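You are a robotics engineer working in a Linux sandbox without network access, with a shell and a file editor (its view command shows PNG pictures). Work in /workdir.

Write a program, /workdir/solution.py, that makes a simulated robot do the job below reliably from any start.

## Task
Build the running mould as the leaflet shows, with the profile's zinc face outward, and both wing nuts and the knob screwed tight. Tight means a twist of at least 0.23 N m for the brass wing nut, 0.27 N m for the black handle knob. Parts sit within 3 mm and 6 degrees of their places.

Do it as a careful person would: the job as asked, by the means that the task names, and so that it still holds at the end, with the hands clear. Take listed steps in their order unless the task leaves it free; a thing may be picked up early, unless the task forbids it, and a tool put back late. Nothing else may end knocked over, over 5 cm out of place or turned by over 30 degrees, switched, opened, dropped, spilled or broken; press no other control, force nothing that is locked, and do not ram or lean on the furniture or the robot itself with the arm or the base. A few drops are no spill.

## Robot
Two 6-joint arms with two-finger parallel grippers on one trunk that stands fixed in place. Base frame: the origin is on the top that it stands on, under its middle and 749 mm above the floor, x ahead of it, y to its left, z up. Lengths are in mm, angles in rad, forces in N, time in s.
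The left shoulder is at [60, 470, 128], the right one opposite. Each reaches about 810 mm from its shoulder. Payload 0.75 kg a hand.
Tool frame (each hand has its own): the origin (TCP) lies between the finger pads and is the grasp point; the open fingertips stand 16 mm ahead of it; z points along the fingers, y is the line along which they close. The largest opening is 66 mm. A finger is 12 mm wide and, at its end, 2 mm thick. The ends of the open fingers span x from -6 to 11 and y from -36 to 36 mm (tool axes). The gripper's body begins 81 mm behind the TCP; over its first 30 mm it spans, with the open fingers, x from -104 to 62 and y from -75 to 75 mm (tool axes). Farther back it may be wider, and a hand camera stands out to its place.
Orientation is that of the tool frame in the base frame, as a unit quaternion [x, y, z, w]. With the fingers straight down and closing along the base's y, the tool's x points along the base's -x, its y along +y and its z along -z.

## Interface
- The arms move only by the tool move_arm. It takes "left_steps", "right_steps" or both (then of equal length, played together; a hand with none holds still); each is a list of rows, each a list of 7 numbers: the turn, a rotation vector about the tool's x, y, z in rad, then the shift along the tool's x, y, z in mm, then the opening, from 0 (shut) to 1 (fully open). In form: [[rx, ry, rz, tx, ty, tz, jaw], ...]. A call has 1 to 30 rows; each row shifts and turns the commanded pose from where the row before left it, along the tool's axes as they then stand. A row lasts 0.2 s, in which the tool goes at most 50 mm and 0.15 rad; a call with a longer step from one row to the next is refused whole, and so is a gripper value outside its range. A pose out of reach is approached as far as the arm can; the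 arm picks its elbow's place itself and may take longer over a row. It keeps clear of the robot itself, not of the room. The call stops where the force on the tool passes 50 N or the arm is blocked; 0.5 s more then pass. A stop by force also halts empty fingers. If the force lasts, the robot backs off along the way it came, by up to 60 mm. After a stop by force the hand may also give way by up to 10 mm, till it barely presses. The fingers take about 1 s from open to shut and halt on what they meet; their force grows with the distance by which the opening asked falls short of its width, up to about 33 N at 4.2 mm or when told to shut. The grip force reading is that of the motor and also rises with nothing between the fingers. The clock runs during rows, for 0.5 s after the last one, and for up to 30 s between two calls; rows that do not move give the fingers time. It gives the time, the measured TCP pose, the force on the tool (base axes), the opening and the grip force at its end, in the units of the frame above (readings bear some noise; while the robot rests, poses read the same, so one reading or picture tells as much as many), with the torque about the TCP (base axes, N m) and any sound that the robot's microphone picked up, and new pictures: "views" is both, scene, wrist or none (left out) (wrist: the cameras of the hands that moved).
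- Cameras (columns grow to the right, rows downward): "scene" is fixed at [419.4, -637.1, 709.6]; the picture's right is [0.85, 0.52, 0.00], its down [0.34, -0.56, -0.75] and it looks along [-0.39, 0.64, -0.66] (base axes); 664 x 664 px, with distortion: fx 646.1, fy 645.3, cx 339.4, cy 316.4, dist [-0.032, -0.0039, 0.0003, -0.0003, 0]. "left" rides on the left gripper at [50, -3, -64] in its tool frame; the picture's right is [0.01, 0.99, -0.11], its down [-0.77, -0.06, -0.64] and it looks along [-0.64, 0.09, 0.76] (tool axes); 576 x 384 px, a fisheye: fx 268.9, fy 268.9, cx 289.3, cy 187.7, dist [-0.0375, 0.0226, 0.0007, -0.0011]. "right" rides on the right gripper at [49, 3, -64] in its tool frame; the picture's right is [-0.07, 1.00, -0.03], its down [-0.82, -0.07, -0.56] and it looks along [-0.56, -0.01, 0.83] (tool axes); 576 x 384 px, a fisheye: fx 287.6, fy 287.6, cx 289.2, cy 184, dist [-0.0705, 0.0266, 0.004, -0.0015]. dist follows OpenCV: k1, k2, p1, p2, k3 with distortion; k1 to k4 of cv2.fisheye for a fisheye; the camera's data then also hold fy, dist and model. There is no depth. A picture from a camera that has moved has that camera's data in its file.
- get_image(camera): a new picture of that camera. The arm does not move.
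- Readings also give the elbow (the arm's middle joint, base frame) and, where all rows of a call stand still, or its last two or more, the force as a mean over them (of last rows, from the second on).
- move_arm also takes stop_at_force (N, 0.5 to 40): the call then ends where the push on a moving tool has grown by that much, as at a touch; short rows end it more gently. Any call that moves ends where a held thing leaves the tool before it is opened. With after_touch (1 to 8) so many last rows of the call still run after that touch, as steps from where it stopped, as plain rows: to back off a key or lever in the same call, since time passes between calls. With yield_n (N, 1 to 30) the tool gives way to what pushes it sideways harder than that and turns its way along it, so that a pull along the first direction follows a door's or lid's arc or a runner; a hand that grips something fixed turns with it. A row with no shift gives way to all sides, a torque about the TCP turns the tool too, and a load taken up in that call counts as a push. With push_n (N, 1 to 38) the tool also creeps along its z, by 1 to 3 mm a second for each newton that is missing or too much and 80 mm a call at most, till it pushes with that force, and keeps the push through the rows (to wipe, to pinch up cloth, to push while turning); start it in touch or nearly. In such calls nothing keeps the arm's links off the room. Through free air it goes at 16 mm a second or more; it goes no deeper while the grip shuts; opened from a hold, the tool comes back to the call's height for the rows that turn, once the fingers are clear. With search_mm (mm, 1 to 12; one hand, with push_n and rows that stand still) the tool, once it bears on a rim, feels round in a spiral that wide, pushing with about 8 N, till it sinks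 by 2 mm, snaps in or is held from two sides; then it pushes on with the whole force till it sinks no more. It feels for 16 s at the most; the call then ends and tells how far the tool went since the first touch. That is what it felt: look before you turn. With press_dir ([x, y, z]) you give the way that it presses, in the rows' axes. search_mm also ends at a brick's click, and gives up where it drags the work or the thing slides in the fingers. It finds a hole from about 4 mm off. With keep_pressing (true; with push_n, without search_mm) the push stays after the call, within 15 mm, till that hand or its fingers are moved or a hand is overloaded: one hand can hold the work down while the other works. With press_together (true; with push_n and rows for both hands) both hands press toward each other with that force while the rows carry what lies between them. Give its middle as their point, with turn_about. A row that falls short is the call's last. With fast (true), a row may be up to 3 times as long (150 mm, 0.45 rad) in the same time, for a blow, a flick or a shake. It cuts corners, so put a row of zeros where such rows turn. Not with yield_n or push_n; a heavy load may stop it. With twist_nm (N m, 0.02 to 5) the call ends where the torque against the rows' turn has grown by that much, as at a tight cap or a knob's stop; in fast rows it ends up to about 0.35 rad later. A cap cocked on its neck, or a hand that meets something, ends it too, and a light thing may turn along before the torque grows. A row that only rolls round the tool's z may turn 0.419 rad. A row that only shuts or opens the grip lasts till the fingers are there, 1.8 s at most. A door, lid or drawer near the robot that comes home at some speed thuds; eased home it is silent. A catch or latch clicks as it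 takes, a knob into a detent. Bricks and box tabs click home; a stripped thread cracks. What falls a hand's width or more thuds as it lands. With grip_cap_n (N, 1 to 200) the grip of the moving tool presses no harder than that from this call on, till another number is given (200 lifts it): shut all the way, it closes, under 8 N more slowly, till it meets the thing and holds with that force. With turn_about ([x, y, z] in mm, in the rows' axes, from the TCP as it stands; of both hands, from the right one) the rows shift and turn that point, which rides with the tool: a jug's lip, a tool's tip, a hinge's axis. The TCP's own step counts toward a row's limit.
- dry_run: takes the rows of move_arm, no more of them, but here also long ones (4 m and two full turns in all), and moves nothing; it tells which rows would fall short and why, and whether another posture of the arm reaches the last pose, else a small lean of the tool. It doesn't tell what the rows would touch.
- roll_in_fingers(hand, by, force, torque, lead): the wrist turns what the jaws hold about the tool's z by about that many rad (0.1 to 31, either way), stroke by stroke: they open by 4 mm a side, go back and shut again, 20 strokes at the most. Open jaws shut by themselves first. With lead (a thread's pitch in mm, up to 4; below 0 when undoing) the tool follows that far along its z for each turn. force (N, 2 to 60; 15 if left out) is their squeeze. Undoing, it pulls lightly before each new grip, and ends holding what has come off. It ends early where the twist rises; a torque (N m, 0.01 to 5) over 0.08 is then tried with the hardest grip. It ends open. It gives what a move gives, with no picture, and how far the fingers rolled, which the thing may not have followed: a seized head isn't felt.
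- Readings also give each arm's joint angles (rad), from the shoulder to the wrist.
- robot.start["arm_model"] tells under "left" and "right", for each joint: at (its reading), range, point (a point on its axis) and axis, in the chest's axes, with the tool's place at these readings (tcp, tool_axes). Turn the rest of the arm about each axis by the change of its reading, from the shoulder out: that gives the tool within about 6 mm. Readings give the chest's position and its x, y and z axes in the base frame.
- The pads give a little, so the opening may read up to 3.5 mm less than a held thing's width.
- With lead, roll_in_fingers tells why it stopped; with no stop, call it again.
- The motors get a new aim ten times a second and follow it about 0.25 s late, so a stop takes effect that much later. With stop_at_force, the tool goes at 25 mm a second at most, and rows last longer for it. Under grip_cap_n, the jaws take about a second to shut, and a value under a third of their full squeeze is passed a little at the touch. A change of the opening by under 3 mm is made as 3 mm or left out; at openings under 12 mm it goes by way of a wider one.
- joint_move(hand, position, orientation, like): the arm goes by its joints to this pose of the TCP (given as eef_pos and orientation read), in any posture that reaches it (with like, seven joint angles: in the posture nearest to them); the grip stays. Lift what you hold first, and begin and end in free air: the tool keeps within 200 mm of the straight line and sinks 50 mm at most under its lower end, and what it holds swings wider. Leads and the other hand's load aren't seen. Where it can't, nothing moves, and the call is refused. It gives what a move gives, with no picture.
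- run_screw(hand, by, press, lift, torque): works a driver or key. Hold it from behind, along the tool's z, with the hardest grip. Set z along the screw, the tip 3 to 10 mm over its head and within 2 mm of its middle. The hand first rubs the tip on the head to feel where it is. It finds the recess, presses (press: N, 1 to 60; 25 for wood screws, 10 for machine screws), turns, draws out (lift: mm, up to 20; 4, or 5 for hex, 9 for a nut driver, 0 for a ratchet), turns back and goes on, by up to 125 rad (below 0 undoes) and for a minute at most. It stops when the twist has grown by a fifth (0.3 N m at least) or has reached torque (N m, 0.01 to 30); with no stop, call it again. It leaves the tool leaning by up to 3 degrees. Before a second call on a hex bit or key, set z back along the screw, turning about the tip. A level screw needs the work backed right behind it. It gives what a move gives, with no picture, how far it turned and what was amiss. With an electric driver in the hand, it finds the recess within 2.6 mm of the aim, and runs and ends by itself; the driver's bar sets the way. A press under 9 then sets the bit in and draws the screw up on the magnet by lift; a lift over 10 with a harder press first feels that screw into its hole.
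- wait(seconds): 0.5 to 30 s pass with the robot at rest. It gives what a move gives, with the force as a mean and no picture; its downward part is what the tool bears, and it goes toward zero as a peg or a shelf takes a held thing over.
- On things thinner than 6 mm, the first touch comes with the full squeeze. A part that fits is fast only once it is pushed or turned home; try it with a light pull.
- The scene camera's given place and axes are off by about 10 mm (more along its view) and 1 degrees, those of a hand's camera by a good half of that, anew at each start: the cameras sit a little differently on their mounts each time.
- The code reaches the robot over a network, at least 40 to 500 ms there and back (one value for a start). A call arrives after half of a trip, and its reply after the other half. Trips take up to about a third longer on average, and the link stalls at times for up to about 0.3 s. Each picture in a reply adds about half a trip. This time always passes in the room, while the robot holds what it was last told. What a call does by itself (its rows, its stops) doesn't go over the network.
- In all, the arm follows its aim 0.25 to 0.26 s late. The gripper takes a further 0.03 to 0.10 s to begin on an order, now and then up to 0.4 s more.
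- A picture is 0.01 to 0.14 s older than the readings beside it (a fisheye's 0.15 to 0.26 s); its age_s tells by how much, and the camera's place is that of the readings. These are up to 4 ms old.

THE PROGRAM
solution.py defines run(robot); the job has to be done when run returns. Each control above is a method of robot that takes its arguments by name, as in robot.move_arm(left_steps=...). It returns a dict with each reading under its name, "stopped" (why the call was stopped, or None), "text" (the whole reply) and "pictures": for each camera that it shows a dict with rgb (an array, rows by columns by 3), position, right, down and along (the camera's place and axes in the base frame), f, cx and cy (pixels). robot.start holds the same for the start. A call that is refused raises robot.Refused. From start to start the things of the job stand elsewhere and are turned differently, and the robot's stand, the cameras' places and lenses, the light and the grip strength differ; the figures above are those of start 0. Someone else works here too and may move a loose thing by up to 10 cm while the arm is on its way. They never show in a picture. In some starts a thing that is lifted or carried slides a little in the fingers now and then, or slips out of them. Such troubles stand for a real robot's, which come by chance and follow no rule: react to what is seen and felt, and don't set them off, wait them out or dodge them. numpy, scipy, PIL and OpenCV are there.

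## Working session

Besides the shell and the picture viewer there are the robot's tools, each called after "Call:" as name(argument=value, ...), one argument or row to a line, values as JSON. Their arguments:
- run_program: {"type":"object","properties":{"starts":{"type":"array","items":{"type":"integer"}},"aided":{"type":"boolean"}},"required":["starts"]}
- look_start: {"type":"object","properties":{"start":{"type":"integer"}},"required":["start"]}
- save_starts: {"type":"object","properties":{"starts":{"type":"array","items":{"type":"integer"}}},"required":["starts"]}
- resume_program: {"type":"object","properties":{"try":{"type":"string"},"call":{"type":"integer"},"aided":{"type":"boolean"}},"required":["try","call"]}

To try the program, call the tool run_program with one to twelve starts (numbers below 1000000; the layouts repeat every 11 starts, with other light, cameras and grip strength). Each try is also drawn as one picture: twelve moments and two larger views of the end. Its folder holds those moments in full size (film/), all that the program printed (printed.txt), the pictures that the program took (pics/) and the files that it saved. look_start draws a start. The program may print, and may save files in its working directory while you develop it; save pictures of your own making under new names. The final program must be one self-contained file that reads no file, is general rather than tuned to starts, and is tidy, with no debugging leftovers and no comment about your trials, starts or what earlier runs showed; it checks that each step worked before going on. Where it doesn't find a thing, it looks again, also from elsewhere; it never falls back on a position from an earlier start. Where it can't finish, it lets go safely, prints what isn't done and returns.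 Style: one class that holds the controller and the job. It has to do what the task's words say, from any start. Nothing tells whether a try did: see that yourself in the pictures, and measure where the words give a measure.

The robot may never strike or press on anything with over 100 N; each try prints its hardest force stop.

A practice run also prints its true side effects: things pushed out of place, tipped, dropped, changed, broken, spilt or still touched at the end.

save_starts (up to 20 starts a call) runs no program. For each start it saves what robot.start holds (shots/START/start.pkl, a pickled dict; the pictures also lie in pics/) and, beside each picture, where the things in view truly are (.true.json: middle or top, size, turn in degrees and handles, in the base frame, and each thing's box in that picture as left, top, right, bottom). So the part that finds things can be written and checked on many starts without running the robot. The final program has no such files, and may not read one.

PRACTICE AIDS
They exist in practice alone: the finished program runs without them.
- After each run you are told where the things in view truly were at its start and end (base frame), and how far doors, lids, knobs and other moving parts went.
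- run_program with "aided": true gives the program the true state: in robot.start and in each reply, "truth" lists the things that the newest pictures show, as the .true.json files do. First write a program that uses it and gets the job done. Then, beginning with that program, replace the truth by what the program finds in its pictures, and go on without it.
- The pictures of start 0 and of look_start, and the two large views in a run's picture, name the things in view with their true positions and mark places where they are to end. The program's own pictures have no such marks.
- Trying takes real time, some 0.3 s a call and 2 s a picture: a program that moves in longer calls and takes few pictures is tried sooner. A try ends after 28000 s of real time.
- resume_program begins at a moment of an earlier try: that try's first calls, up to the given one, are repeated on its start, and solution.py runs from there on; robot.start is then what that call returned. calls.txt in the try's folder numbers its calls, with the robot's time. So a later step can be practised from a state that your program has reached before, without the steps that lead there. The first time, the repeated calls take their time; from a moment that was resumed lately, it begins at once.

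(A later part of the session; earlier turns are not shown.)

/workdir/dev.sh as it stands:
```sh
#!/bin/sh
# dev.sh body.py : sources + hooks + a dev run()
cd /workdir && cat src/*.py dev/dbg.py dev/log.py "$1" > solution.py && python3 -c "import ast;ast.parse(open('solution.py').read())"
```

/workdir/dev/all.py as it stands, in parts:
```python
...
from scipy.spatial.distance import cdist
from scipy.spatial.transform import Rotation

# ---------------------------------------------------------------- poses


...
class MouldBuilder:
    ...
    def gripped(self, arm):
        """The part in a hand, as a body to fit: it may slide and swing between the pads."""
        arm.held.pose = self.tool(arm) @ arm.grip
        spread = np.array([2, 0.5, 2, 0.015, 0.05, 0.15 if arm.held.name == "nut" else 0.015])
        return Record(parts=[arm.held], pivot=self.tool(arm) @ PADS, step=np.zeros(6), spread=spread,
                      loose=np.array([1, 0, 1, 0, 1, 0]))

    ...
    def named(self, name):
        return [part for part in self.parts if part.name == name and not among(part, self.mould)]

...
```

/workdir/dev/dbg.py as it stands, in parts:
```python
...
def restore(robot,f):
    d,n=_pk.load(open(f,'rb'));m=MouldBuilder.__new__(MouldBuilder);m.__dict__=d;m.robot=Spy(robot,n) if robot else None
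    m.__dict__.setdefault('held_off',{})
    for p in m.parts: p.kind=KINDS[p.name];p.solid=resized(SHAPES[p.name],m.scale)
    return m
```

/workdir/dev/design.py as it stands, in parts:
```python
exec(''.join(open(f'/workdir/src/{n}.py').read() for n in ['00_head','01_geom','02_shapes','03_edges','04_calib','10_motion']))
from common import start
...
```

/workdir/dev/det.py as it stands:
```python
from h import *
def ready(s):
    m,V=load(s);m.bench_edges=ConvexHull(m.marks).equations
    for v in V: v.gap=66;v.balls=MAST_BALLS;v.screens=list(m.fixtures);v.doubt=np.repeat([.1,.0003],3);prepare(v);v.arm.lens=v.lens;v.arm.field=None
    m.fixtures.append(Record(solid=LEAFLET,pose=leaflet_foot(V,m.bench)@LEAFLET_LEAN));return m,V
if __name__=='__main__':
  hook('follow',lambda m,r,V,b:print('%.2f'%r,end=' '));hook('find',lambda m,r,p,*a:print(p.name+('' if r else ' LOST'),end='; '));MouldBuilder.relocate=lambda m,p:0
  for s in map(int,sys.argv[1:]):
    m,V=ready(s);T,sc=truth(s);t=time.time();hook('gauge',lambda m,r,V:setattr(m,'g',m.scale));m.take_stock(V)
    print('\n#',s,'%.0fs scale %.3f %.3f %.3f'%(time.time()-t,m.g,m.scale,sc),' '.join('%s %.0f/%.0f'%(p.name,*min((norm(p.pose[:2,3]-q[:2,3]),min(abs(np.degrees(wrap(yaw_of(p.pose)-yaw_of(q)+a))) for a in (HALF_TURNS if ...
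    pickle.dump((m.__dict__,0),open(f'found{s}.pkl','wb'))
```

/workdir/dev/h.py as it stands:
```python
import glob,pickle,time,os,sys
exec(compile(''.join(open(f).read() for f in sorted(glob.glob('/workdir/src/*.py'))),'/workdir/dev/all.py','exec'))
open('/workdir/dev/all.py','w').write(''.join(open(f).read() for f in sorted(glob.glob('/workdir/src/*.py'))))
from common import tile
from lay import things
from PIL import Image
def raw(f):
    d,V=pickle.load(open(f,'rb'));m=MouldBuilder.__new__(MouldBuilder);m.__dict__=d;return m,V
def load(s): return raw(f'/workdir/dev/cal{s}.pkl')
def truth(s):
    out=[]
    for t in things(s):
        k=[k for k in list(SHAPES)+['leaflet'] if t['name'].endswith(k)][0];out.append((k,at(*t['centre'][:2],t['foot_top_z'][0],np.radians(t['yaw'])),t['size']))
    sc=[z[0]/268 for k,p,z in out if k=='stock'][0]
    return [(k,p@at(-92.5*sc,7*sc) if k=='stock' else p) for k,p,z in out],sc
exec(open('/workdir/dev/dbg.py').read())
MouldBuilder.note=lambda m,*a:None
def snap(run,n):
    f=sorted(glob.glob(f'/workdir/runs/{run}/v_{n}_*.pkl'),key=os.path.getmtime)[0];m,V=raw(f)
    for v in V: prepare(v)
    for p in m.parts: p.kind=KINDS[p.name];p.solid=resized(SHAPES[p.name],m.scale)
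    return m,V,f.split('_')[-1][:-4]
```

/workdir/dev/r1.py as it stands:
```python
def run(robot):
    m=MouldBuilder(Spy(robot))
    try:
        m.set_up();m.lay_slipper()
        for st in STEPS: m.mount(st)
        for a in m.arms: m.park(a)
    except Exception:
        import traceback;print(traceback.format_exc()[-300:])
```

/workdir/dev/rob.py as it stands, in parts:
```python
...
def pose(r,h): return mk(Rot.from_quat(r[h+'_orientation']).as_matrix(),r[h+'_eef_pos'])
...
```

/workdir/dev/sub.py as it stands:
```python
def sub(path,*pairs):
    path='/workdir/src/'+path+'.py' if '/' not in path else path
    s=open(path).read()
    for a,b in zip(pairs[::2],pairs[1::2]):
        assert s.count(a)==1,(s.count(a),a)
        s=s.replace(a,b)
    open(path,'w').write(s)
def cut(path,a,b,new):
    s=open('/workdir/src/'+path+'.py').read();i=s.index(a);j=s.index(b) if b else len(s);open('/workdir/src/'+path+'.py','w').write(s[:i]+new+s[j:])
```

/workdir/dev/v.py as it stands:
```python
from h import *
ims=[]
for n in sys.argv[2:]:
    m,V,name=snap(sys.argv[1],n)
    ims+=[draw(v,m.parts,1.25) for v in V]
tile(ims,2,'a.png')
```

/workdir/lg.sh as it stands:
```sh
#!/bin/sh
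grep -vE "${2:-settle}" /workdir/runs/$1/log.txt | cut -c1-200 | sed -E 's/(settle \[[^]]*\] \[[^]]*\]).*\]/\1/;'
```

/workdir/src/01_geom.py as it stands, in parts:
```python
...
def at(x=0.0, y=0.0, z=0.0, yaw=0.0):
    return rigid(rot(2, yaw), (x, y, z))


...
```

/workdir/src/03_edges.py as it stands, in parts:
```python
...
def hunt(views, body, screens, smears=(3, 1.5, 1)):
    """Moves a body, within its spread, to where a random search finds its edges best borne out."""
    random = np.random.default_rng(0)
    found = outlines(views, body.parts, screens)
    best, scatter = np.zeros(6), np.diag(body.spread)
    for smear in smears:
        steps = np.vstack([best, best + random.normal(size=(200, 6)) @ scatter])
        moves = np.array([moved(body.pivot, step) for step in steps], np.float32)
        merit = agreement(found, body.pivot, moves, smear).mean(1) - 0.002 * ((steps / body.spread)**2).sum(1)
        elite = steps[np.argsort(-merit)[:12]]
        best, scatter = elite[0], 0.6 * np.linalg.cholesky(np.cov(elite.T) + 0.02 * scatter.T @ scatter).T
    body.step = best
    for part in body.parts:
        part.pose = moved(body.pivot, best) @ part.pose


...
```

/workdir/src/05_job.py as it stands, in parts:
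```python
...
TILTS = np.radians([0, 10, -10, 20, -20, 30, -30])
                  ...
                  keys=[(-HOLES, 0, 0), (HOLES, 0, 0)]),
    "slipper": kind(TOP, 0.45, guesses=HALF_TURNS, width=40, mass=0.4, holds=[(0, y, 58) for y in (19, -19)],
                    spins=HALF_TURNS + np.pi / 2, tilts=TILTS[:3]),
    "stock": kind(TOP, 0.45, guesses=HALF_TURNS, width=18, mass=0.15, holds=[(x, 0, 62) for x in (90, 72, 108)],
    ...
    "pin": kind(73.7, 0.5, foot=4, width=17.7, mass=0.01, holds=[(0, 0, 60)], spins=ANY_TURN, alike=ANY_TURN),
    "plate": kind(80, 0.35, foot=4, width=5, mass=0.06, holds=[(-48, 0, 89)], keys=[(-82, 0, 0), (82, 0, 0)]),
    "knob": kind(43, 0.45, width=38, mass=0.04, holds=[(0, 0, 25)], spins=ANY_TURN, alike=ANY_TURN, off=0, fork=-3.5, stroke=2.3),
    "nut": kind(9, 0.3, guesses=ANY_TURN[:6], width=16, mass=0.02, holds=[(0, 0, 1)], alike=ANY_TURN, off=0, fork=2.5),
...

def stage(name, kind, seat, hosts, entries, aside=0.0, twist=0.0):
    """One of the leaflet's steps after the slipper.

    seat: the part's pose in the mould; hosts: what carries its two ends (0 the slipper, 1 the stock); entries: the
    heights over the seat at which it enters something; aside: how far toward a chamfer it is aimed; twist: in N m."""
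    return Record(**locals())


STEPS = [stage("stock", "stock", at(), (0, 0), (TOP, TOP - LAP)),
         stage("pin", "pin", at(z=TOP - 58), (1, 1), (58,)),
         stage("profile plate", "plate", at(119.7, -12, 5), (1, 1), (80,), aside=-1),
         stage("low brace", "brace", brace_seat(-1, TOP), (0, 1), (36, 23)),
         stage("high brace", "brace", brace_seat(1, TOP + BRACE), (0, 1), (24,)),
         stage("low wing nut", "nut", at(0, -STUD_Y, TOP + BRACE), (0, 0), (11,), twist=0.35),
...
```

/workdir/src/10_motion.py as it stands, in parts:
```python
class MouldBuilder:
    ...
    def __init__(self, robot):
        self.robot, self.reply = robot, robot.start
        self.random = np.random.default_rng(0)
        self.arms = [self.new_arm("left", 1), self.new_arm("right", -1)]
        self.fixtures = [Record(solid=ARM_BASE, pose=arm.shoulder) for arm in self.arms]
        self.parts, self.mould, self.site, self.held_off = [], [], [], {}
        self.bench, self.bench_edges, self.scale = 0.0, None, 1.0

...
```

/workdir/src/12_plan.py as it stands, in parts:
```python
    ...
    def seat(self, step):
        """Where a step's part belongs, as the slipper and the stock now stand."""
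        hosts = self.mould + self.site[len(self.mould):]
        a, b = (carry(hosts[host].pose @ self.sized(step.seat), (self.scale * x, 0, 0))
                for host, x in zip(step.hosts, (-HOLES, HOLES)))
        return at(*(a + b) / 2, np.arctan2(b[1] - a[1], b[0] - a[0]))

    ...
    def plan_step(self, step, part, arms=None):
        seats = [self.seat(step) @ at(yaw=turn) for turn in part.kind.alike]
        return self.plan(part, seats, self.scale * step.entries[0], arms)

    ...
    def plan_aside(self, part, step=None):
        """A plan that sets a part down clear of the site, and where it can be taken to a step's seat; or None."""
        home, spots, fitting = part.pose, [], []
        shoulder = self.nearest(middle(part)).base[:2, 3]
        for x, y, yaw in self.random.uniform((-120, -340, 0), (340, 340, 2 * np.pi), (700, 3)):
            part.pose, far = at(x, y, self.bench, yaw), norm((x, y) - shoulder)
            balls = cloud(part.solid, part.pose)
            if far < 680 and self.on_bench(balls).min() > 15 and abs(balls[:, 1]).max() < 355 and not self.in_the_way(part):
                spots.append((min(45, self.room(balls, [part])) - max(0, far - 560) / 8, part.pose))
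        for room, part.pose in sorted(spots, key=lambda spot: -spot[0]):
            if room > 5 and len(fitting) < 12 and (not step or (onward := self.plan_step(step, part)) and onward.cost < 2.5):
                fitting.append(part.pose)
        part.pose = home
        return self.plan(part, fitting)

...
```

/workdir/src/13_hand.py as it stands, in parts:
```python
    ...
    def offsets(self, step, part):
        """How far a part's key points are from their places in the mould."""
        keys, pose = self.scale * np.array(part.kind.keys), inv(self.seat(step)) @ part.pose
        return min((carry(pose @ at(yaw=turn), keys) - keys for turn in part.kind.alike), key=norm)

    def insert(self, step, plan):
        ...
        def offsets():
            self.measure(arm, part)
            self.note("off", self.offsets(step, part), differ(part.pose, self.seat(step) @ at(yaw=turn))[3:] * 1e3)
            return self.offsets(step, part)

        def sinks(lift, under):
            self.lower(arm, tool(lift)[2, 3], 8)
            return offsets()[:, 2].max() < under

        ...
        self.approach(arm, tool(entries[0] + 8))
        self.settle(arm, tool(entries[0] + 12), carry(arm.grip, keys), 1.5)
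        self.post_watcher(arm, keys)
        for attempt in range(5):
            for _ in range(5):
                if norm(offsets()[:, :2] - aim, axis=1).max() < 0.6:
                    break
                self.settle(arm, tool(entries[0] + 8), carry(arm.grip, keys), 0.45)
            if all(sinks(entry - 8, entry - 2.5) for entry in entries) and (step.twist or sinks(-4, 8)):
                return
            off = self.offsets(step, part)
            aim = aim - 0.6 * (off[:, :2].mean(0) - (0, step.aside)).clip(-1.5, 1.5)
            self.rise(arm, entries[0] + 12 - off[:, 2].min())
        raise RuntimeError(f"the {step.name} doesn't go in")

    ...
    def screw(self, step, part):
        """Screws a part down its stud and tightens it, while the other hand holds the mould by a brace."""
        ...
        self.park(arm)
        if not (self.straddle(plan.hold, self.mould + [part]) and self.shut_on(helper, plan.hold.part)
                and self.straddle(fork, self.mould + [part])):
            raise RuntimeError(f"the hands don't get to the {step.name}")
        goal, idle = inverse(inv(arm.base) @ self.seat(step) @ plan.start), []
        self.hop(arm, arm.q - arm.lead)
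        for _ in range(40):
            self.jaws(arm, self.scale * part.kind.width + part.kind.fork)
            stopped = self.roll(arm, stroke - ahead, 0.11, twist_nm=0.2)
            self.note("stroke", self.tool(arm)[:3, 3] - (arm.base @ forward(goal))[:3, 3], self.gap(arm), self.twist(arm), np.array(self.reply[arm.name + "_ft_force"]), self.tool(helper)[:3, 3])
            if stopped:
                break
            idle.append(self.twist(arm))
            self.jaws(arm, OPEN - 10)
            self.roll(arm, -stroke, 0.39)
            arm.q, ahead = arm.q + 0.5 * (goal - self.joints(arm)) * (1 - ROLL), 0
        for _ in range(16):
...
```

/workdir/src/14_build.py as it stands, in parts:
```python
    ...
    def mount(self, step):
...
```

Call:
resume_program(
  try="018_start4",
  call=692,
  aided=true,
)

```text
start 4: the program ran to its end; ended at 1101 s after 7 calls; force stops 0; side effects: none; picture: runs/022_start4/film.png
truly, at the start (base frame, mm): slotted beech slipper middle [168.0, 153.0, 54.0], turned -107.0 degrees; notched pine stock middle [142.0, -213.0, 54.0], turned 107.0 degrees; zinc profile plate middle [224.0, -156.0, 51.0], turned -68.0 degrees; red-headed locking pin middle [263.0, -252.0, 36.0], turned 147.0 degrees; dark wooden brace middle [158.0, 271.0, 3.0], turned 12.0 degrees; dark wooden brace middle [149.0, 342.0, 3.0], turned 11.0 degrees; brass wing nut middle [10.0, -106.0, 6.0], turned -115.0 degrees; brass wing nut middle [-3.0, -208.0, 6.0], turned -81.0 degrees; black handle knob middle [38.0, -285.0, 23.0], turned -61.0 degrees; leaflet middle [453.0, 197.0, 128.0], turned -98.0 degrees; slotted wooden block middle [229.0, -169.0, 9.0], turned 112.0 degrees
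truly, at the end (base frame, mm): slotted beech slipper middle [164.0, 30.0, 54.0], turned -120.0 degrees; notched pine stock middle [114.0, -40.0, 54.0], turned -121.0 degrees; zinc profile plate middle [97.0, -60.0, 51.0], turned -120.0 degrees; red-headed locking pin middle [164.0, 31.0, 58.0], turned 26.0 degrees; dark wooden brace middle [89.0, -15.0, 83.0], turned 87.0 degrees; dark wooden brace middle [161.0, -58.0, 95.0], turned 31.0 degrees; brass wing nut middle [280.0, -89.0, 6.0], turned 101.0 degrees; brass wing nut middle [92.0, 72.0, 104.0], turned -31.0 degrees; black handle knob middle [38.0, -285.0, 23.0], turned -61.0 degrees; slotted wooden block middle [223.0, -177.0, 9.0], turned 110.0 degrees; leaflet middle [453.0, 197.0, 128.0], turned -98.0 degrees
                                       ~~~~~~~^^^^^^^^^^^^
  File "solution.py", line 1718, in _s
    def _s(m,*a): ckpt(m,'before screw');return _screw(m,*a)
                                                ~~~~~~^^^^^^
  File "solution.py", line 1556, in screw
    raise RuntimeError(f"the hands have no room to screw the {step.name}")
RuntimeError: the hands have no room to screw the low wing nut
```

```bash
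cd /workdir; ./lg.sh 022_start4 "settle|find" | tail -110
```

```text
  699 follow nut 2 0.80 [0.3 0.2 -0.1 -0.2 0.0 -0.5]
  699 follow slipper 2 0.86 [0.4 -0.4 -0.4 -0.0 0.4 -0.0]
  699 == checkpoint before screw t 1100.40 cpu 1
```

```bash
cd /workdir; ./dev.sh dev/r1.py
```

```text
(no output)
```

Call:
run_program(
  starts=[1,2],
  aided=true,
)

```text
start 1: the program ran to its end; ended at 141 s after 92 calls; force stops 0; side effects: none; picture: runs/023_start1/film.png
truly, at the start (base frame, mm): slotted beech slipper middle [15.0, -126.0, 52.0], turned 92.0 degrees; notched pine stock middle [-11.0, 195.0, 53.0], turned 84.0 degrees; zinc profile plate middle [118.0, 172.0, 49.0], turned -91.0 degrees; red-headed locking pin middle [116.0, 65.0, 34.0], turned -92.0 degrees; dark wooden brace middle [31.0, -229.0, 0.0], turned 169.0 degrees; dark wooden brace middle [-10.0, -311.0, 0.0], turned -164.0 degrees; brass wing nut middle [188.0, -3.0, 3.0], turned 103.0 degrees; brass wing nut middle [236.0, 223.0, 3.0], turned 90.0 degrees; black handle knob middle [183.0, 315.0, 21.0], turned 42.0 degrees; slotted wooden block middle [118.0, 157.0, 6.0], turned 89.0 degrees
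truly, at the end (base frame, mm): slotted beech slipper middle [15.0, -126.0, 52.0], turned 92.0 degrees; notched pine stock middle [-11.0, 195.0, 53.0], turned 84.0 degrees; zinc profile plate middle [118.0, 172.0, 49.0], turned -91.0 degrees; red-headed locking pin middle [116.0, 65.0, 34.0], turned -92.0 degrees; dark wooden brace middle [31.0, -229.0, 0.0], turned 169.0 degrees; dark wooden brace middle [-10.0, -311.0, 0.0], turned -164.0 degrees; brass wing nut middle [188.0, -3.0, 3.0], turned 103.0 degrees; brass wing nut middle [236.0, 223.0, 3.0], turned 90.0 degrees; black handle knob middle [183.0, 315.0, 21.0], turned 42.0 degrees
^^
    return umr_minimum(a, axis, None, out, keepdims, initial, where)
ValueError: zero-size array to reduction operation minimum which has no identity

start 2: the program ran to its end; ended at 148 s after 92 calls; force stops 0; side effects: none; picture: runs/023_start2/film.png
truly, at the start (base frame, mm): slotted beech slipper middle [142.0, 180.0, 58.0], turned -88.0 degrees; notched pine stock middle [241.0, -266.0, 58.0], turned -127.0 degrees; zinc profile plate middle [138.0, -150.0, 55.0], turned 86.0 degrees; red-headed locking pin middle [146.0, -40.0, 39.0], turned -16.0 degrees; dark wooden brace middle [167.0, 275.0, 3.0], turned -5.0 degrees; dark wooden brace middle [198.0, 329.0, 3.0], turned -11.0 degrees; brass wing nut middle [53.0, -82.0, 7.0], turned -100.0 degrees; brass wing nut middle [-18.0, -173.0, 7.0], turned -55.0 degrees; black handle knob middle [9.0, -292.0, 25.0], turned -83.0 degrees; leaflet middle [482.0, -18.0, 125.0], turned -98.0 degrees; slotted wooden block middle [139.0, -135.0, 10.0], turned -94.0 degrees
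truly, at the end (base frame, mm): slotted beech slipper middle [142.0, 180.0, 58.0], turned -88.0 degrees; notched pine stock middle [241.0, -266.0, 58.0], turned -127.0 degrees; zinc profile plate middle [138.0, -150.0, 55.0], turned 86.0 degrees; red-headed locking pin middle [146.0, -40.0, 39.0], turned -16.0 degrees; dark wooden brace middle [167.0, 275.0, 3.0], turned -5.0 degrees; dark wooden brace middle [198.0, 329.0, 3.0], turned -11.0 degrees; brass wing nut middle [53.0, -82.0, 7.0], turned -100.0 degrees; brass wing nut middle [-18.0, -173.0, 7.0], turned -55.0 degrees; black handle knob middle [9.0, -292.0, 25.0], turned -83.0 degrees
^^
    return umr_minimum(a, axis, None, out, keepdims, initial, where)
ValueError: zero-size array to reduction operation minimum which has no identity
```

```bash
cd /workdir; for s in 1 2; do echo "#$s"; ./lg.sh 023_start$s "settle|find|follow|lower|checkpoint|watcher|grip" | tail -60; done
```

```text
#1
  92 bench -5.17
#2
  92 bench -1.15
```

```bash
cd /workdir; sed -i 's/kind(43,/kind(42,/' src/05_job.py; sed -i "s/import traceback;print(traceback.format_exc()\[-300:\])/import traceback;t=traceback.format_exc();print(t.splitlines()[-1]);open('err.txt','w').write(t)/" dev/r1.py; cd dev; export OMP_NUM_THREADS=1 OPENBLAS_NUM_THREADS=1; (python3 det.py 1 9 > o1.txt 2>&1 & python3 det.py 2 8 > o2.txt 2>&1; wait); cat o1.txt o2.txt; cd ..; ./dev.sh dev/r1.py
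```

```text
1.08 brace; 1.12 brace; 0.82 0.57 slipper; 0.76 0.29 stock; 0.77 block; 0.98 pin; 0.10 0.19 0.36 0.71 plate; 0.95 knob; 0.19 0.27 0.40 0.53 0.42 0.30 nut; 0.25 0.25 0.39 0.64 0.63 0.37 nut; 
# 1 35s scale 0.960 0.966 0.966 brace 3/0 brace 2/0 slipper 2/0 stock 2/0 block 1/0 pin 2/0 plate 1/0 knob 1/0 nut 2/0 nut 2/0
0.94 brace; 0.99 brace; 0.74 0.47 slipper; 0.67 0.32 stock; 0.52 0.32 0.21 0.14 0.17 0.14 block; 1.08 pin; 0.12 0.22 0.26 0.67 plate; 0.71 knob; 0.35 0.23 0.38 0.43 0.64 0.47 nut; 0.21 0.31 0.50 0.53 0.38 0.20 nut; 
# 9 36s scale 0.980 0.989 0.989 brace 2/1 brace 3/1 slipper 2/1 stock 1/1 block 2/0 pin 3/0 plate 2/0 knob 3/0 nut 3/0 nut 2/1
1.01 brace; 0.99 brace; 0.49 0.81 slipper; 0.25 0.68 stock; 0.78 block; 1.06 pin; 0.65 0.29 0.16 0.16 plate; 0.86 knob; 0.24 0.37 0.47 0.60 0.43 0.31 nut; 0.32 0.25 0.29 0.45 0.61 0.61 nut; 
# 2 35s scale 1.000 1.005 1.007 brace 2/1 brace 2/1 slipper 1/1 stock 7/1 block 5/1 pin 3/0 plate 6/1 knob 7/0 nut 4/1 nut 6/1
1.04 brace; 1.04 brace; 0.80 0.49 slipper; 0.72 0.30 stock; 0.68 block; 0.84 pin; 0.10 0.14 0.27 0.58 plate; 0.49 0.09 0.02 0.09 0.11 0.01 knob; 0.24 0.35 0.44 0.42 0.31 0.26 nut; 0.22 0.26 0.29 0.44 0.34 0.26 nut; 
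# 8 36s scale 0.960 0.965 0.966 brace 2/0 brace 2/1 slipper 2/0 stock 2/0 block 2/0 pin 1/0 plate 2/0 knob 2/0 nut 2/0 nut 1/0
```

Call:
run_program(
  starts=[1,2],
  aided=true,
)

```text
start 1: the program ran to its end; ended at 986 s after 714 calls; force stops 0; side effects: horse brace2 is still touched; picture: runs/024_start1/film.png
truly, at the start (base frame, mm): slotted beech slipper middle [15.0, -126.0, 52.0], turned 92.0 degrees; notched pine stock middle [-11.0, 195.0, 53.0], turned 84.0 degrees; zinc profile plate middle [118.0, 172.0, 49.0], turned -91.0 degrees; red-headed locking pin middle [116.0, 65.0, 34.0], turned -92.0 degrees; dark wooden brace middle [31.0, -229.0, 0.0], turned 169.0 degrees; dark wooden brace middle [-10.0, -311.0, 0.0], turned -164.0 degrees; brass wing nut middle [188.0, -3.0, 3.0], turned 103.0 degrees; brass wing nut middle [236.0, 223.0, 3.0], turned 90.0 degrees; black handle knob middle [183.0, 315.0, 21.0], turned 42.0 degrees; slotted wooden block middle [118.0, 157.0, 6.0], turned 89.0 degrees
truly, at the end (base frame, mm): slotted beech slipper middle [185.0, -34.0, 52.0], turned 70.0 degrees; notched pine stock middle [223.0, 47.0, 53.0], turned 69.0 degrees; zinc profile plate middle [237.0, 71.0, 49.0], turned 69.0 degrees; red-headed locking pin middle [185.0, -34.0, 56.0], turned 7.0 degrees; dark wooden brace middle [253.0, 26.0, 82.0], turned -83.0 degrees; dark wooden brace middle [174.0, 54.0, 94.0], turned -139.0 degrees; brass wing nut middle [265.0, -64.0, 104.0], turned -29.0 degrees; brass wing nut middle [236.0, 223.0, 3.0], turned 90.0 degrees; black handle knob middle [183.0, 315.0, 21.0], turned 42.0 degrees; slotted wooden block middle [117.0, 167.0, 6.0], turned 88.0 degrees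; leaflet middle [-203.0, 120.0, 117.0], turned 95.0 degrees
Refused: the rows must be a list of 1 to 30 entries

start 2: the program ran to its end; ended at 515 s after 326 calls; force stops 0; side effects: horse profile is still touched; picture: runs/024_start2/film.png
truly, at the start (base frame, mm): slotted beech slipper middle [142.0, 180.0, 58.0], turned -88.0 degrees; notched pine stock middle [241.0, -266.0, 58.0], turned -127.0 degrees; zinc profile plate middle [138.0, -150.0, 55.0], turned 86.0 degrees; red-headed locking pin middle [146.0, -40.0, 39.0], turned -16.0 degrees; dark wooden brace middle [167.0, 275.0, 3.0], turned -5.0 degrees; dark wooden brace middle [198.0, 329.0, 3.0], turned -11.0 degrees; brass wing nut middle [53.0, -82.0, 7.0], turned -100.0 degrees; brass wing nut middle [-18.0, -173.0, 7.0], turned -55.0 degrees; black handle knob middle [9.0, -292.0, 25.0], turned -83.0 degrees; leaflet middle [482.0, -18.0, 125.0], turned -98.0 degrees; slotted wooden block middle [139.0, -135.0, 10.0], turned -94.0 degrees
truly, at the end (base frame, mm): slotted beech slipper middle [206.0, 60.0, 58.0], turned -65.0 degrees; notched pine stock middle [241.0, -26.0, 58.0], turned -64.0 degrees; zinc profile plate middle [233.0, -64.0, 122.0], turned -70.0 degrees; red-headed locking pin middle [207.0, 60.0, 62.0], turned -81.0 degrees; dark wooden brace middle [167.0, 275.0, 3.0], turned -5.0 degrees; dark wooden brace middle [198.0, 329.0, 3.0], turned -11.0 degrees; brass wing nut middle [53.0, -82.0, 7.0], turned -100.0 degrees; brass wing nut middle [-18.0, -173.0, 7.0], turned -55.0 degrees; black handle knob middle [9.0, -292.0, 25.0], turned -83.0 degrees; leaflet middle [482.0, -18.0, 125.0], turned -98.0 degrees; slotted wooden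 block middle [137.0, -134.0, 10.0], turned -94.0 degrees
RuntimeError: the plate isn't where it was
```

```bash
cd /workdir; for s in 1 2; do echo "#$s"; ./lg.sh 024_start$s "settle|find|follow|lower|checkpoint|watcher|grip| off " | tail -50; done
```

```text
#1
  92 bench -4.79
  92 scale 0.97
  145 site [185.0 -30.0 -4.8 70.0]
  169 take nut True right tilt 0.00 0.00
  200 take slipper True right tilt 0.00 0.01
  235 take stock True left tilt 0.00 0.00
  300 released [-0.5 -0.2 0.1 -0.5 -0.3 0.1]
  300 seated [-0.5 -0.2 0.1 -0.5 -0.3 0.1]
  320 take pin True left tilt 0.00 0.04
  370 released [-0.3 -0.2 -0.2]
  370 seated [-0.3 -0.2 -0.2]
  391 take plate True left tilt 0.00 0.00
  457 released [0.1 0.7 -1.6 0.1 1.8 -2.4]
  457 seated [0.1 0.7 -1.6 0.1 1.8 -2.4]
  479 take brace True right tilt 0.00 0.18
  533 released [0.3 0.9 -0.3 0.3 0.2 -0.3]
  533 seated [0.3 0.9 -0.3 0.3 0.2 -0.3]
  551 take brace True right tilt 0.00 0.45
  624 released [-1.3 -0.4 -0.1 -1.3 -1.6 -0.8]
  624 seated [-1.3 -0.4 -0.1 -1.3 -1.6 -0.8]
  644 take nut True right tilt 0.00 0.08
  670 released [-0.2 0.0 7.3]
  670 screwing right 0.62 [-70.6 0.0 15.7] 30.00
  710 stroke [0.3 -0.1 -1.5] 18.20 0.11 [0.0 -0.1 0.4] [122.1 9.1 102.8]
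   refused 714 move_arm the rows must be a list of 1 to 30 entries
#2
  92 bench -1.46
  92 scale 1.01
  120 site [200.0 60.0 -1.5 -70.0]
  137 take slipper True left tilt 0.00 0.00
  171 take stock True right tilt 0.00 0.00
  229 released [-0.4 -0.1 0.0 -0.3 -0.2 0.0]
  229 seated [-0.4 -0.1 0.0 -0.3 -0.2 0.0]
  252 take pin True left tilt 0.00 0.03
  291 released [-0.4 -0.1 -0.4]
  291 seated [-0.4 -0.1 -0.4]
  313 take plate True right tilt 0.00 0.00
```

```bash
cd /workdir; ./lg.sh 024_start2 xxx | awk '$1>=292' | cut -c1-130; cd dev; python3 v.py 024_start2 $(ls -tr ../runs/024_start2/v_*plate* | sed 's/.*v_//;s/_.*//' | uniq | tail -3)
```

```text
  297 follow block 1 1.06 [4.7 0.2 0.5 -0.4 0.1 -0.1]
  297 follow plate 1 0.64 [-0.4 0.7 -0.1 1.2 -0.0 0.1]
  299 settle [0.6 0.5] [-0.1 -5.4 -1.1 3.2] 472.60
  301 follow block 1 1.10 [0.3 0.2 0.7 -0.5 0.0 0.0]
  301 follow plate 1 0.64 [-0.4 -1.7 0.3 0.1 0.1 0.0]
  303 settle [0.9 -0.5] [0.3 -7.8 -3.3 -4.1] 476.20
  305 settle [0.3 0.6] [-0.7 8.2 -2.1 4.1] 478.20
  307 settle [-0.3 -0.2] [0.4 3.8 -0.6 2.9] 480.10
  309 lower [128.6 -189.8 5.8] [-0.3 -1.1 2.0] False
  310 lower [128.7 -189.5 1.5] [0.1 0.9 3.6] False
  311 lower [128.7 -189.5 0.2] [0.7 0.9 4.0] False
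  312 grip 4.20 5.03 33.20
  313 take plate True right tilt 0.00 0.00
  315 follow plate 1 0.37 [-0.2 0.4 0.3 0.1 -0.2 0.7]
  315 follow plate 1 0.37 [-0.2 0.4 0.4 0.1 -0.2 0.7]
  315 follow plate 1 0.37 [-0.2 0.4 0.4 0.1 -0.2 0.7]
  315 follow plate 1 0.87 [26.1 0.7 -6.0 0.0 -14.3 0.5]
  320 settle [-0.9 0.1 -0.3 0.3] [0.8 2.0 2.7 3.8] 504.10
  322 watcher True [139.4 96.7 87.4]
  326 follow plate 2 0.15 [-1.2 0.0 1.5 0.0 2.6 0.3]
  326 follow plate 2 0.21 [1.1 0.0 12.0 0.3 10.6 0.2]
  326 follow plate 2 0.21 [1.1 0.0 12.0 0.3 10.6 0.2]
  326 follow plate 2 0.36 [-13.3 0.3 19.5 -0.3 3.6 0.3]
  326 follow plate 2 0.36 [-13.3 0.3 19.5 -0.3 3.6 0.3]
```

View /workdir/dev/a.png

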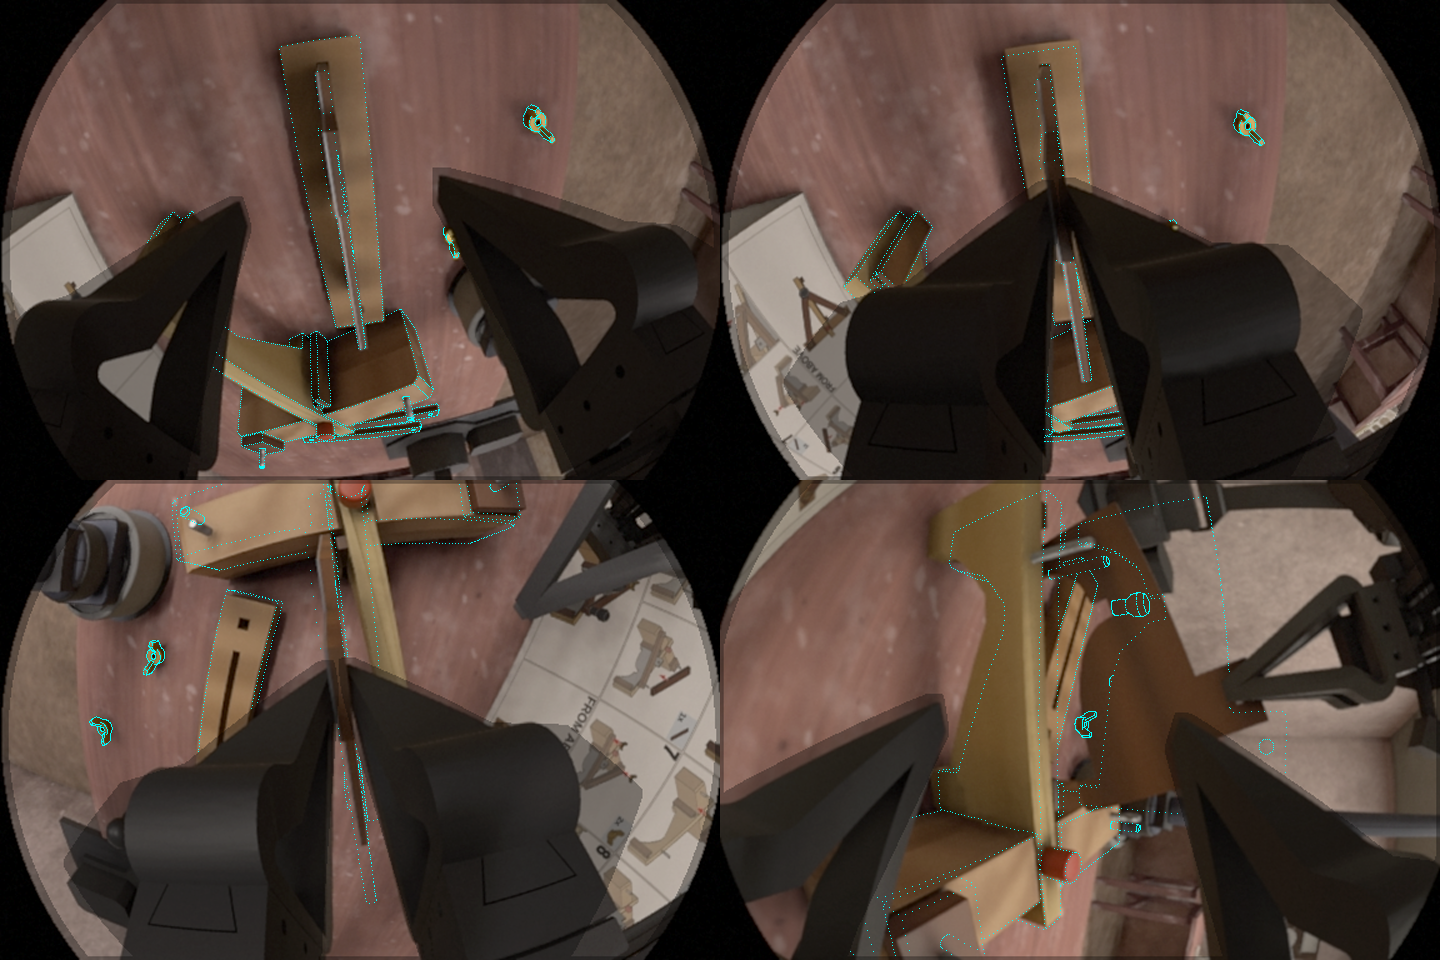

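```bash
cd /workdir; for r in 018_start4 024_start1 024_start2; do grep -A7 "take .* True" runs/$r/log.txt | grep -E "follow [a-z]* 1 " | awk '{printf "%s %s %s %s %s %s %s %s; ", $3,$5,$6,$7,$8,$9,$10,$11}'; echo; echo; done; ./lg.sh 024_start1 "settle|follow" | awk '$1>=551 && $1<=624'
```

```text
nut 0.96 [-0.1 0.1 0.4 0.6 0.6 0.1]; nut 0.85 [0.0 0.1 -0.1 -0.0 -0.3 -0.5]; nut 1.05 [-0.3 -1.4 0.0 0.0 -0.0 -1.5]; slipper 0.88 [-0.7 0.6 -0.1 0.1 0.0 -0.0]; slipper 1.03 [-0.6 0.6 0.7 0.4 -1.2 -0.4]; slipper 1.06 [0.3 -0.2 -0.4 -0.0 -0.1 -0.0]; slipper 0.90 [0.7 0.7 0.2 0.0 0.0 -0.8]; stock 0.74 [-1.1 0.1 0.6 -0.6 0.5 0.1]; pin 1.24 [0.1 0.1 -0.0 1.0 0.3 -0.0]; plate 0.76 [-0.4 -0.1 -0.4 -0.1 1.6 0.3]; brace 1.73 [1.6 0.5 -0.7 -0.1 0.0 -0.2]; brace 1.69 [0.4 0.4 0.0 0.1 0.1 -0.4]; nut 0.98 [-0.1 -0.1 0.5 0.3 -0.2 -0.6]; 

nut 0.88 [0.7 -0.0 0.2 0.9 1.1 0.3]; nut 1.18 [-0.3 0.5 0.3 -0.2 -0.9 -1.4]; nut 1.12 [-0.9 -3.2 0.1 -0.0 0.0 -1.7]; slipper 0.88 [-0.4 0.8 -0.9 -0.0 0.0 -0.1]; slipper 1.12 [-0.2 0.1 0.4 0.4 -0.3 -0.5]; slipper 1.09 [0.3 -0.1 0.0 0.0 -0.0 -0.1]; slipper 0.96 [0.7 3.7 -0.2 0.0 -0.0 -0.2]; stock 0.98 [-0.4 1.1 0.2 0.5 -0.6 -0.1]; pin 1.13 [-0.5 0.4 0.2 -1.1 0.8 0.0]; plate 0.37 [-0.4 0.7 1.1 0.1 -0.2 -0.1]; plate 0.35 [-0.4 0.7 1.1 0.0 -0.2 -0.0]; plate 0.35 [-0.4 0.7 1.1 0.0 -0.2 -0.0]; plate 0.48 [-21.9 -0.2 -23.0 -0.3 27.5 0.1]; plate 0.48 [-21.9 -0.2 -23.0 -0.3 27.5 0.1]; brace 1.74 [-0.6 -0.0 0.0 -0.0 0.2 -0.5]; brace 1.52 [0.2 0.2 0.4 0.0 -0.1 -1.1]; nut 1.13 [0.1 0.3 0.4 0.3 -0.2 -0.0]; 

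slipper 1.07 [0.1 0.6 -0.1 0.5 -0.9 -0.2]; slipper 1.06 [0.1 0.2 2.3 -0.5 -3.5 -0.4]; slipper 0.86 [2.7 -0.6 -0.1 0.0 -0.0 0.0]; stock 0.84 [-0.3 0.8 -0.2 0.4 -1.0 0.6]; pin 0.88 [-0.0 0.6 0.2 -0.6 0.8 0.1]; plate 0.37 [-0.2 0.4 0.3 0.1 -0.2 0.7]; plate 0.37 [-0.2 0.4 0.4 0.1 -0.2 0.7]; plate 0.37 [-0.2 0.4 0.4 0.1 -0.2 0.7]; plate 0.87 [26.1 0.7 -6.0 0.0 -14.3 0.5]; 

  551 take brace True right tilt 0.00 0.45
  560 watcher True [80.2 141.8 91.9]
  564 off [0.1 0.9 35.2 0.1 -1.6 34.5] [1.1 6.0 -13.9]
  572 off [0.3 0.6 30.7 0.3 -0.2 30.3] [4.0 6.5 -4.1]
  580 off [-0.4 0.7 30.4 -0.4 0.3 29.8] [-2.7 2.6 -2.3]
  592 off [-0.4 0.8 30.6 -0.4 0.2 30.6] [2.9 2.8 -3.3]
  604 off [-0.1 0.1 29.8 -0.1 -0.1 29.0] [0.5 6.4 -1.1]
  605 lower [125.3 16.7 6.1] [0.9 0.9 2.8] False
  606 lower [125.6 15.6 -1.3] [1.5 3.7 3.1] False
  610 off [-1.2 0.3 14.1 -1.2 -0.4 13.3] [0.4 5.8 -3.8]
  611 lower [124.7 16.0 6.2] [0.9 2.0 2.8] False
  612 lower [124.8 16.4 4.6] [0.5 1.3 6.4] False
  613 lower [124.7 14.8 5.3] [-0.8 -10.5 -2.0] True
  617 off [-1.7 -0.2 1.8 -1.8 -1.6 -0.8] [-16.0 4.7 -7.6]
  617 == checkpoint inserted high brace t 834.10 cpu 112
  624 released [-1.3 -0.4 -0.1 -1.3 -1.6 -0.8]
  624 seated [-1.3 -0.4 -0.1 -1.3 -1.6 -0.8]
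  624 == checkpoint high brace t 843.00 cpu 112
```

```bash
cd /workdir/dev; python3 - <<'E'
from sub import *
sub('05_job','holds=[(-48, 0, 89)]','holds=[(-7, 0, 69)]','holds=[(0, y, 58) for y in (19, -19)]','holds=[(0, 0, 34)]','tilts=TILTS[:3]','tilts=(0,)',
'aside=0.0, twist=0.0','aside=0.0, release=0.0, twist=0.0','at(119.7, -12, 5), (1, 1), (80,), aside=-1','at(119.7, -12, 4), (1, 1), (81,), aside=-1, release=14',
'''it is aimed; twist: in N m."""''','''it is aimed; release: the
    height from which it slides home by itself; twist: how tight it is screwed, in N m."""''')
sub('12_plan','''[self.seat(step) @ at(yaw=turn) for''','''[self.seat(step) @ at(z=step.release, yaw=turn) for''','self.scale * step.entries[0], arms','self.scale * step.entries[0] - step.release, arms')
sub('13_hand','sinks(-4, 8)','sinks(step.release or -2, step.release + 8)','stroke - ahead, 0.11,','stroke - ahead, 0.12,')
sub('03_edges','''    random = np.random.default_rng(0)
''','','best + random.normal','best + RANDOM.normal')
sub('11_sight','np.array([1, 0, 1, 0, 1, 0])','np.array([0.5, 0, 0.5, 0, 1, 0])')
sub('10_motion','''        self.random = np.random.default_rng(0)
''','')
sub('00_head','''import Rotation
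''','''import Rotation

RANDOM = np.random.default_rng(0)
''')
E
cd ..; sed -i 's/self\.random/RANDOM/g' src/*.py; cat > dev/r2.py <<'E'
def run(robot):
    m=restore(robot,'/workdir/runs/024_start1/ck_670.pkl')
    try:
        p=max(m.named('nut'),key=lambda p:p.pose[2,3]);m.screw(STEPS[5],p);print(m.offsets(STEPS[5],p));m.mould.append(p)
        m.mount(STEPS[7]);m.mount(STEPS[6])
    except Exception:
        import traceback;t=traceback.format_exc();print(t.splitlines()[-1]);open('err.txt','w').write(t)
E
sed -i 's/m.mount(STEPS\[7\]);m.mount(STEPS\[6\])/m.mount(STEPS[6]);m.mount(STEPS[7])/' dev/r2.py; ./dev.sh dev/r2.py
```

```text
(no output)
```

Call:
resume_program(
  try="024_start1",
  call=670,
  aided=true,
)

```text
start 1: the program ran to its end; ended at 2061 s after 512 calls; force stops 0; side effects: none; picture: runs/025_start1/film.png
truly, at the start (base frame, mm): slotted beech slipper middle [15.0, -126.0, 52.0], turned 92.0 degrees; notched pine stock middle [-11.0, 195.0, 53.0], turned 84.0 degrees; zinc profile plate middle [118.0, 172.0, 49.0], turned -91.0 degrees; red-headed locking pin middle [116.0, 65.0, 34.0], turned -92.0 degrees; dark wooden brace middle [31.0, -229.0, 0.0], turned 169.0 degrees; dark wooden brace middle [-10.0, -311.0, 0.0], turned -164.0 degrees; brass wing nut middle [188.0, -3.0, 3.0], turned 103.0 degrees; brass wing nut middle [236.0, 223.0, 3.0], turned 90.0 degrees; black handle knob middle [183.0, 315.0, 21.0], turned 42.0 degrees; slotted wooden block middle [118.0, 157.0, 6.0], turned 89.0 degrees
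truly, at the end (base frame, mm): slotted beech slipper middle [183.0, -31.0, 52.0], turned 68.0 degrees; notched pine stock middle [223.0, 48.0, 53.0], turned 67.0 degrees; zinc profile plate middle [237.0, 72.0, 49.0], turned 67.0 degrees; red-headed locking pin middle [182.0, -31.0, 56.0], turned 5.0 degrees; dark wooden brace middle [251.0, 26.0, 82.0], turned -84.0 degrees; dark wooden brace middle [174.0, 58.0, 94.0], turned -140.0 degrees; brass wing nut middle [262.0, -63.0, 97.0], turned -54.0 degrees; brass wing nut middle [104.0, 1.0, 109.0], turned -46.0 degrees; black handle knob middle [243.0, 116.0, 126.0], turned -58.0 degrees; slotted wooden block middle [117.0, 167.0, 6.0], turned 88.0 degrees
[[0.19 0.05 0.06]]
```

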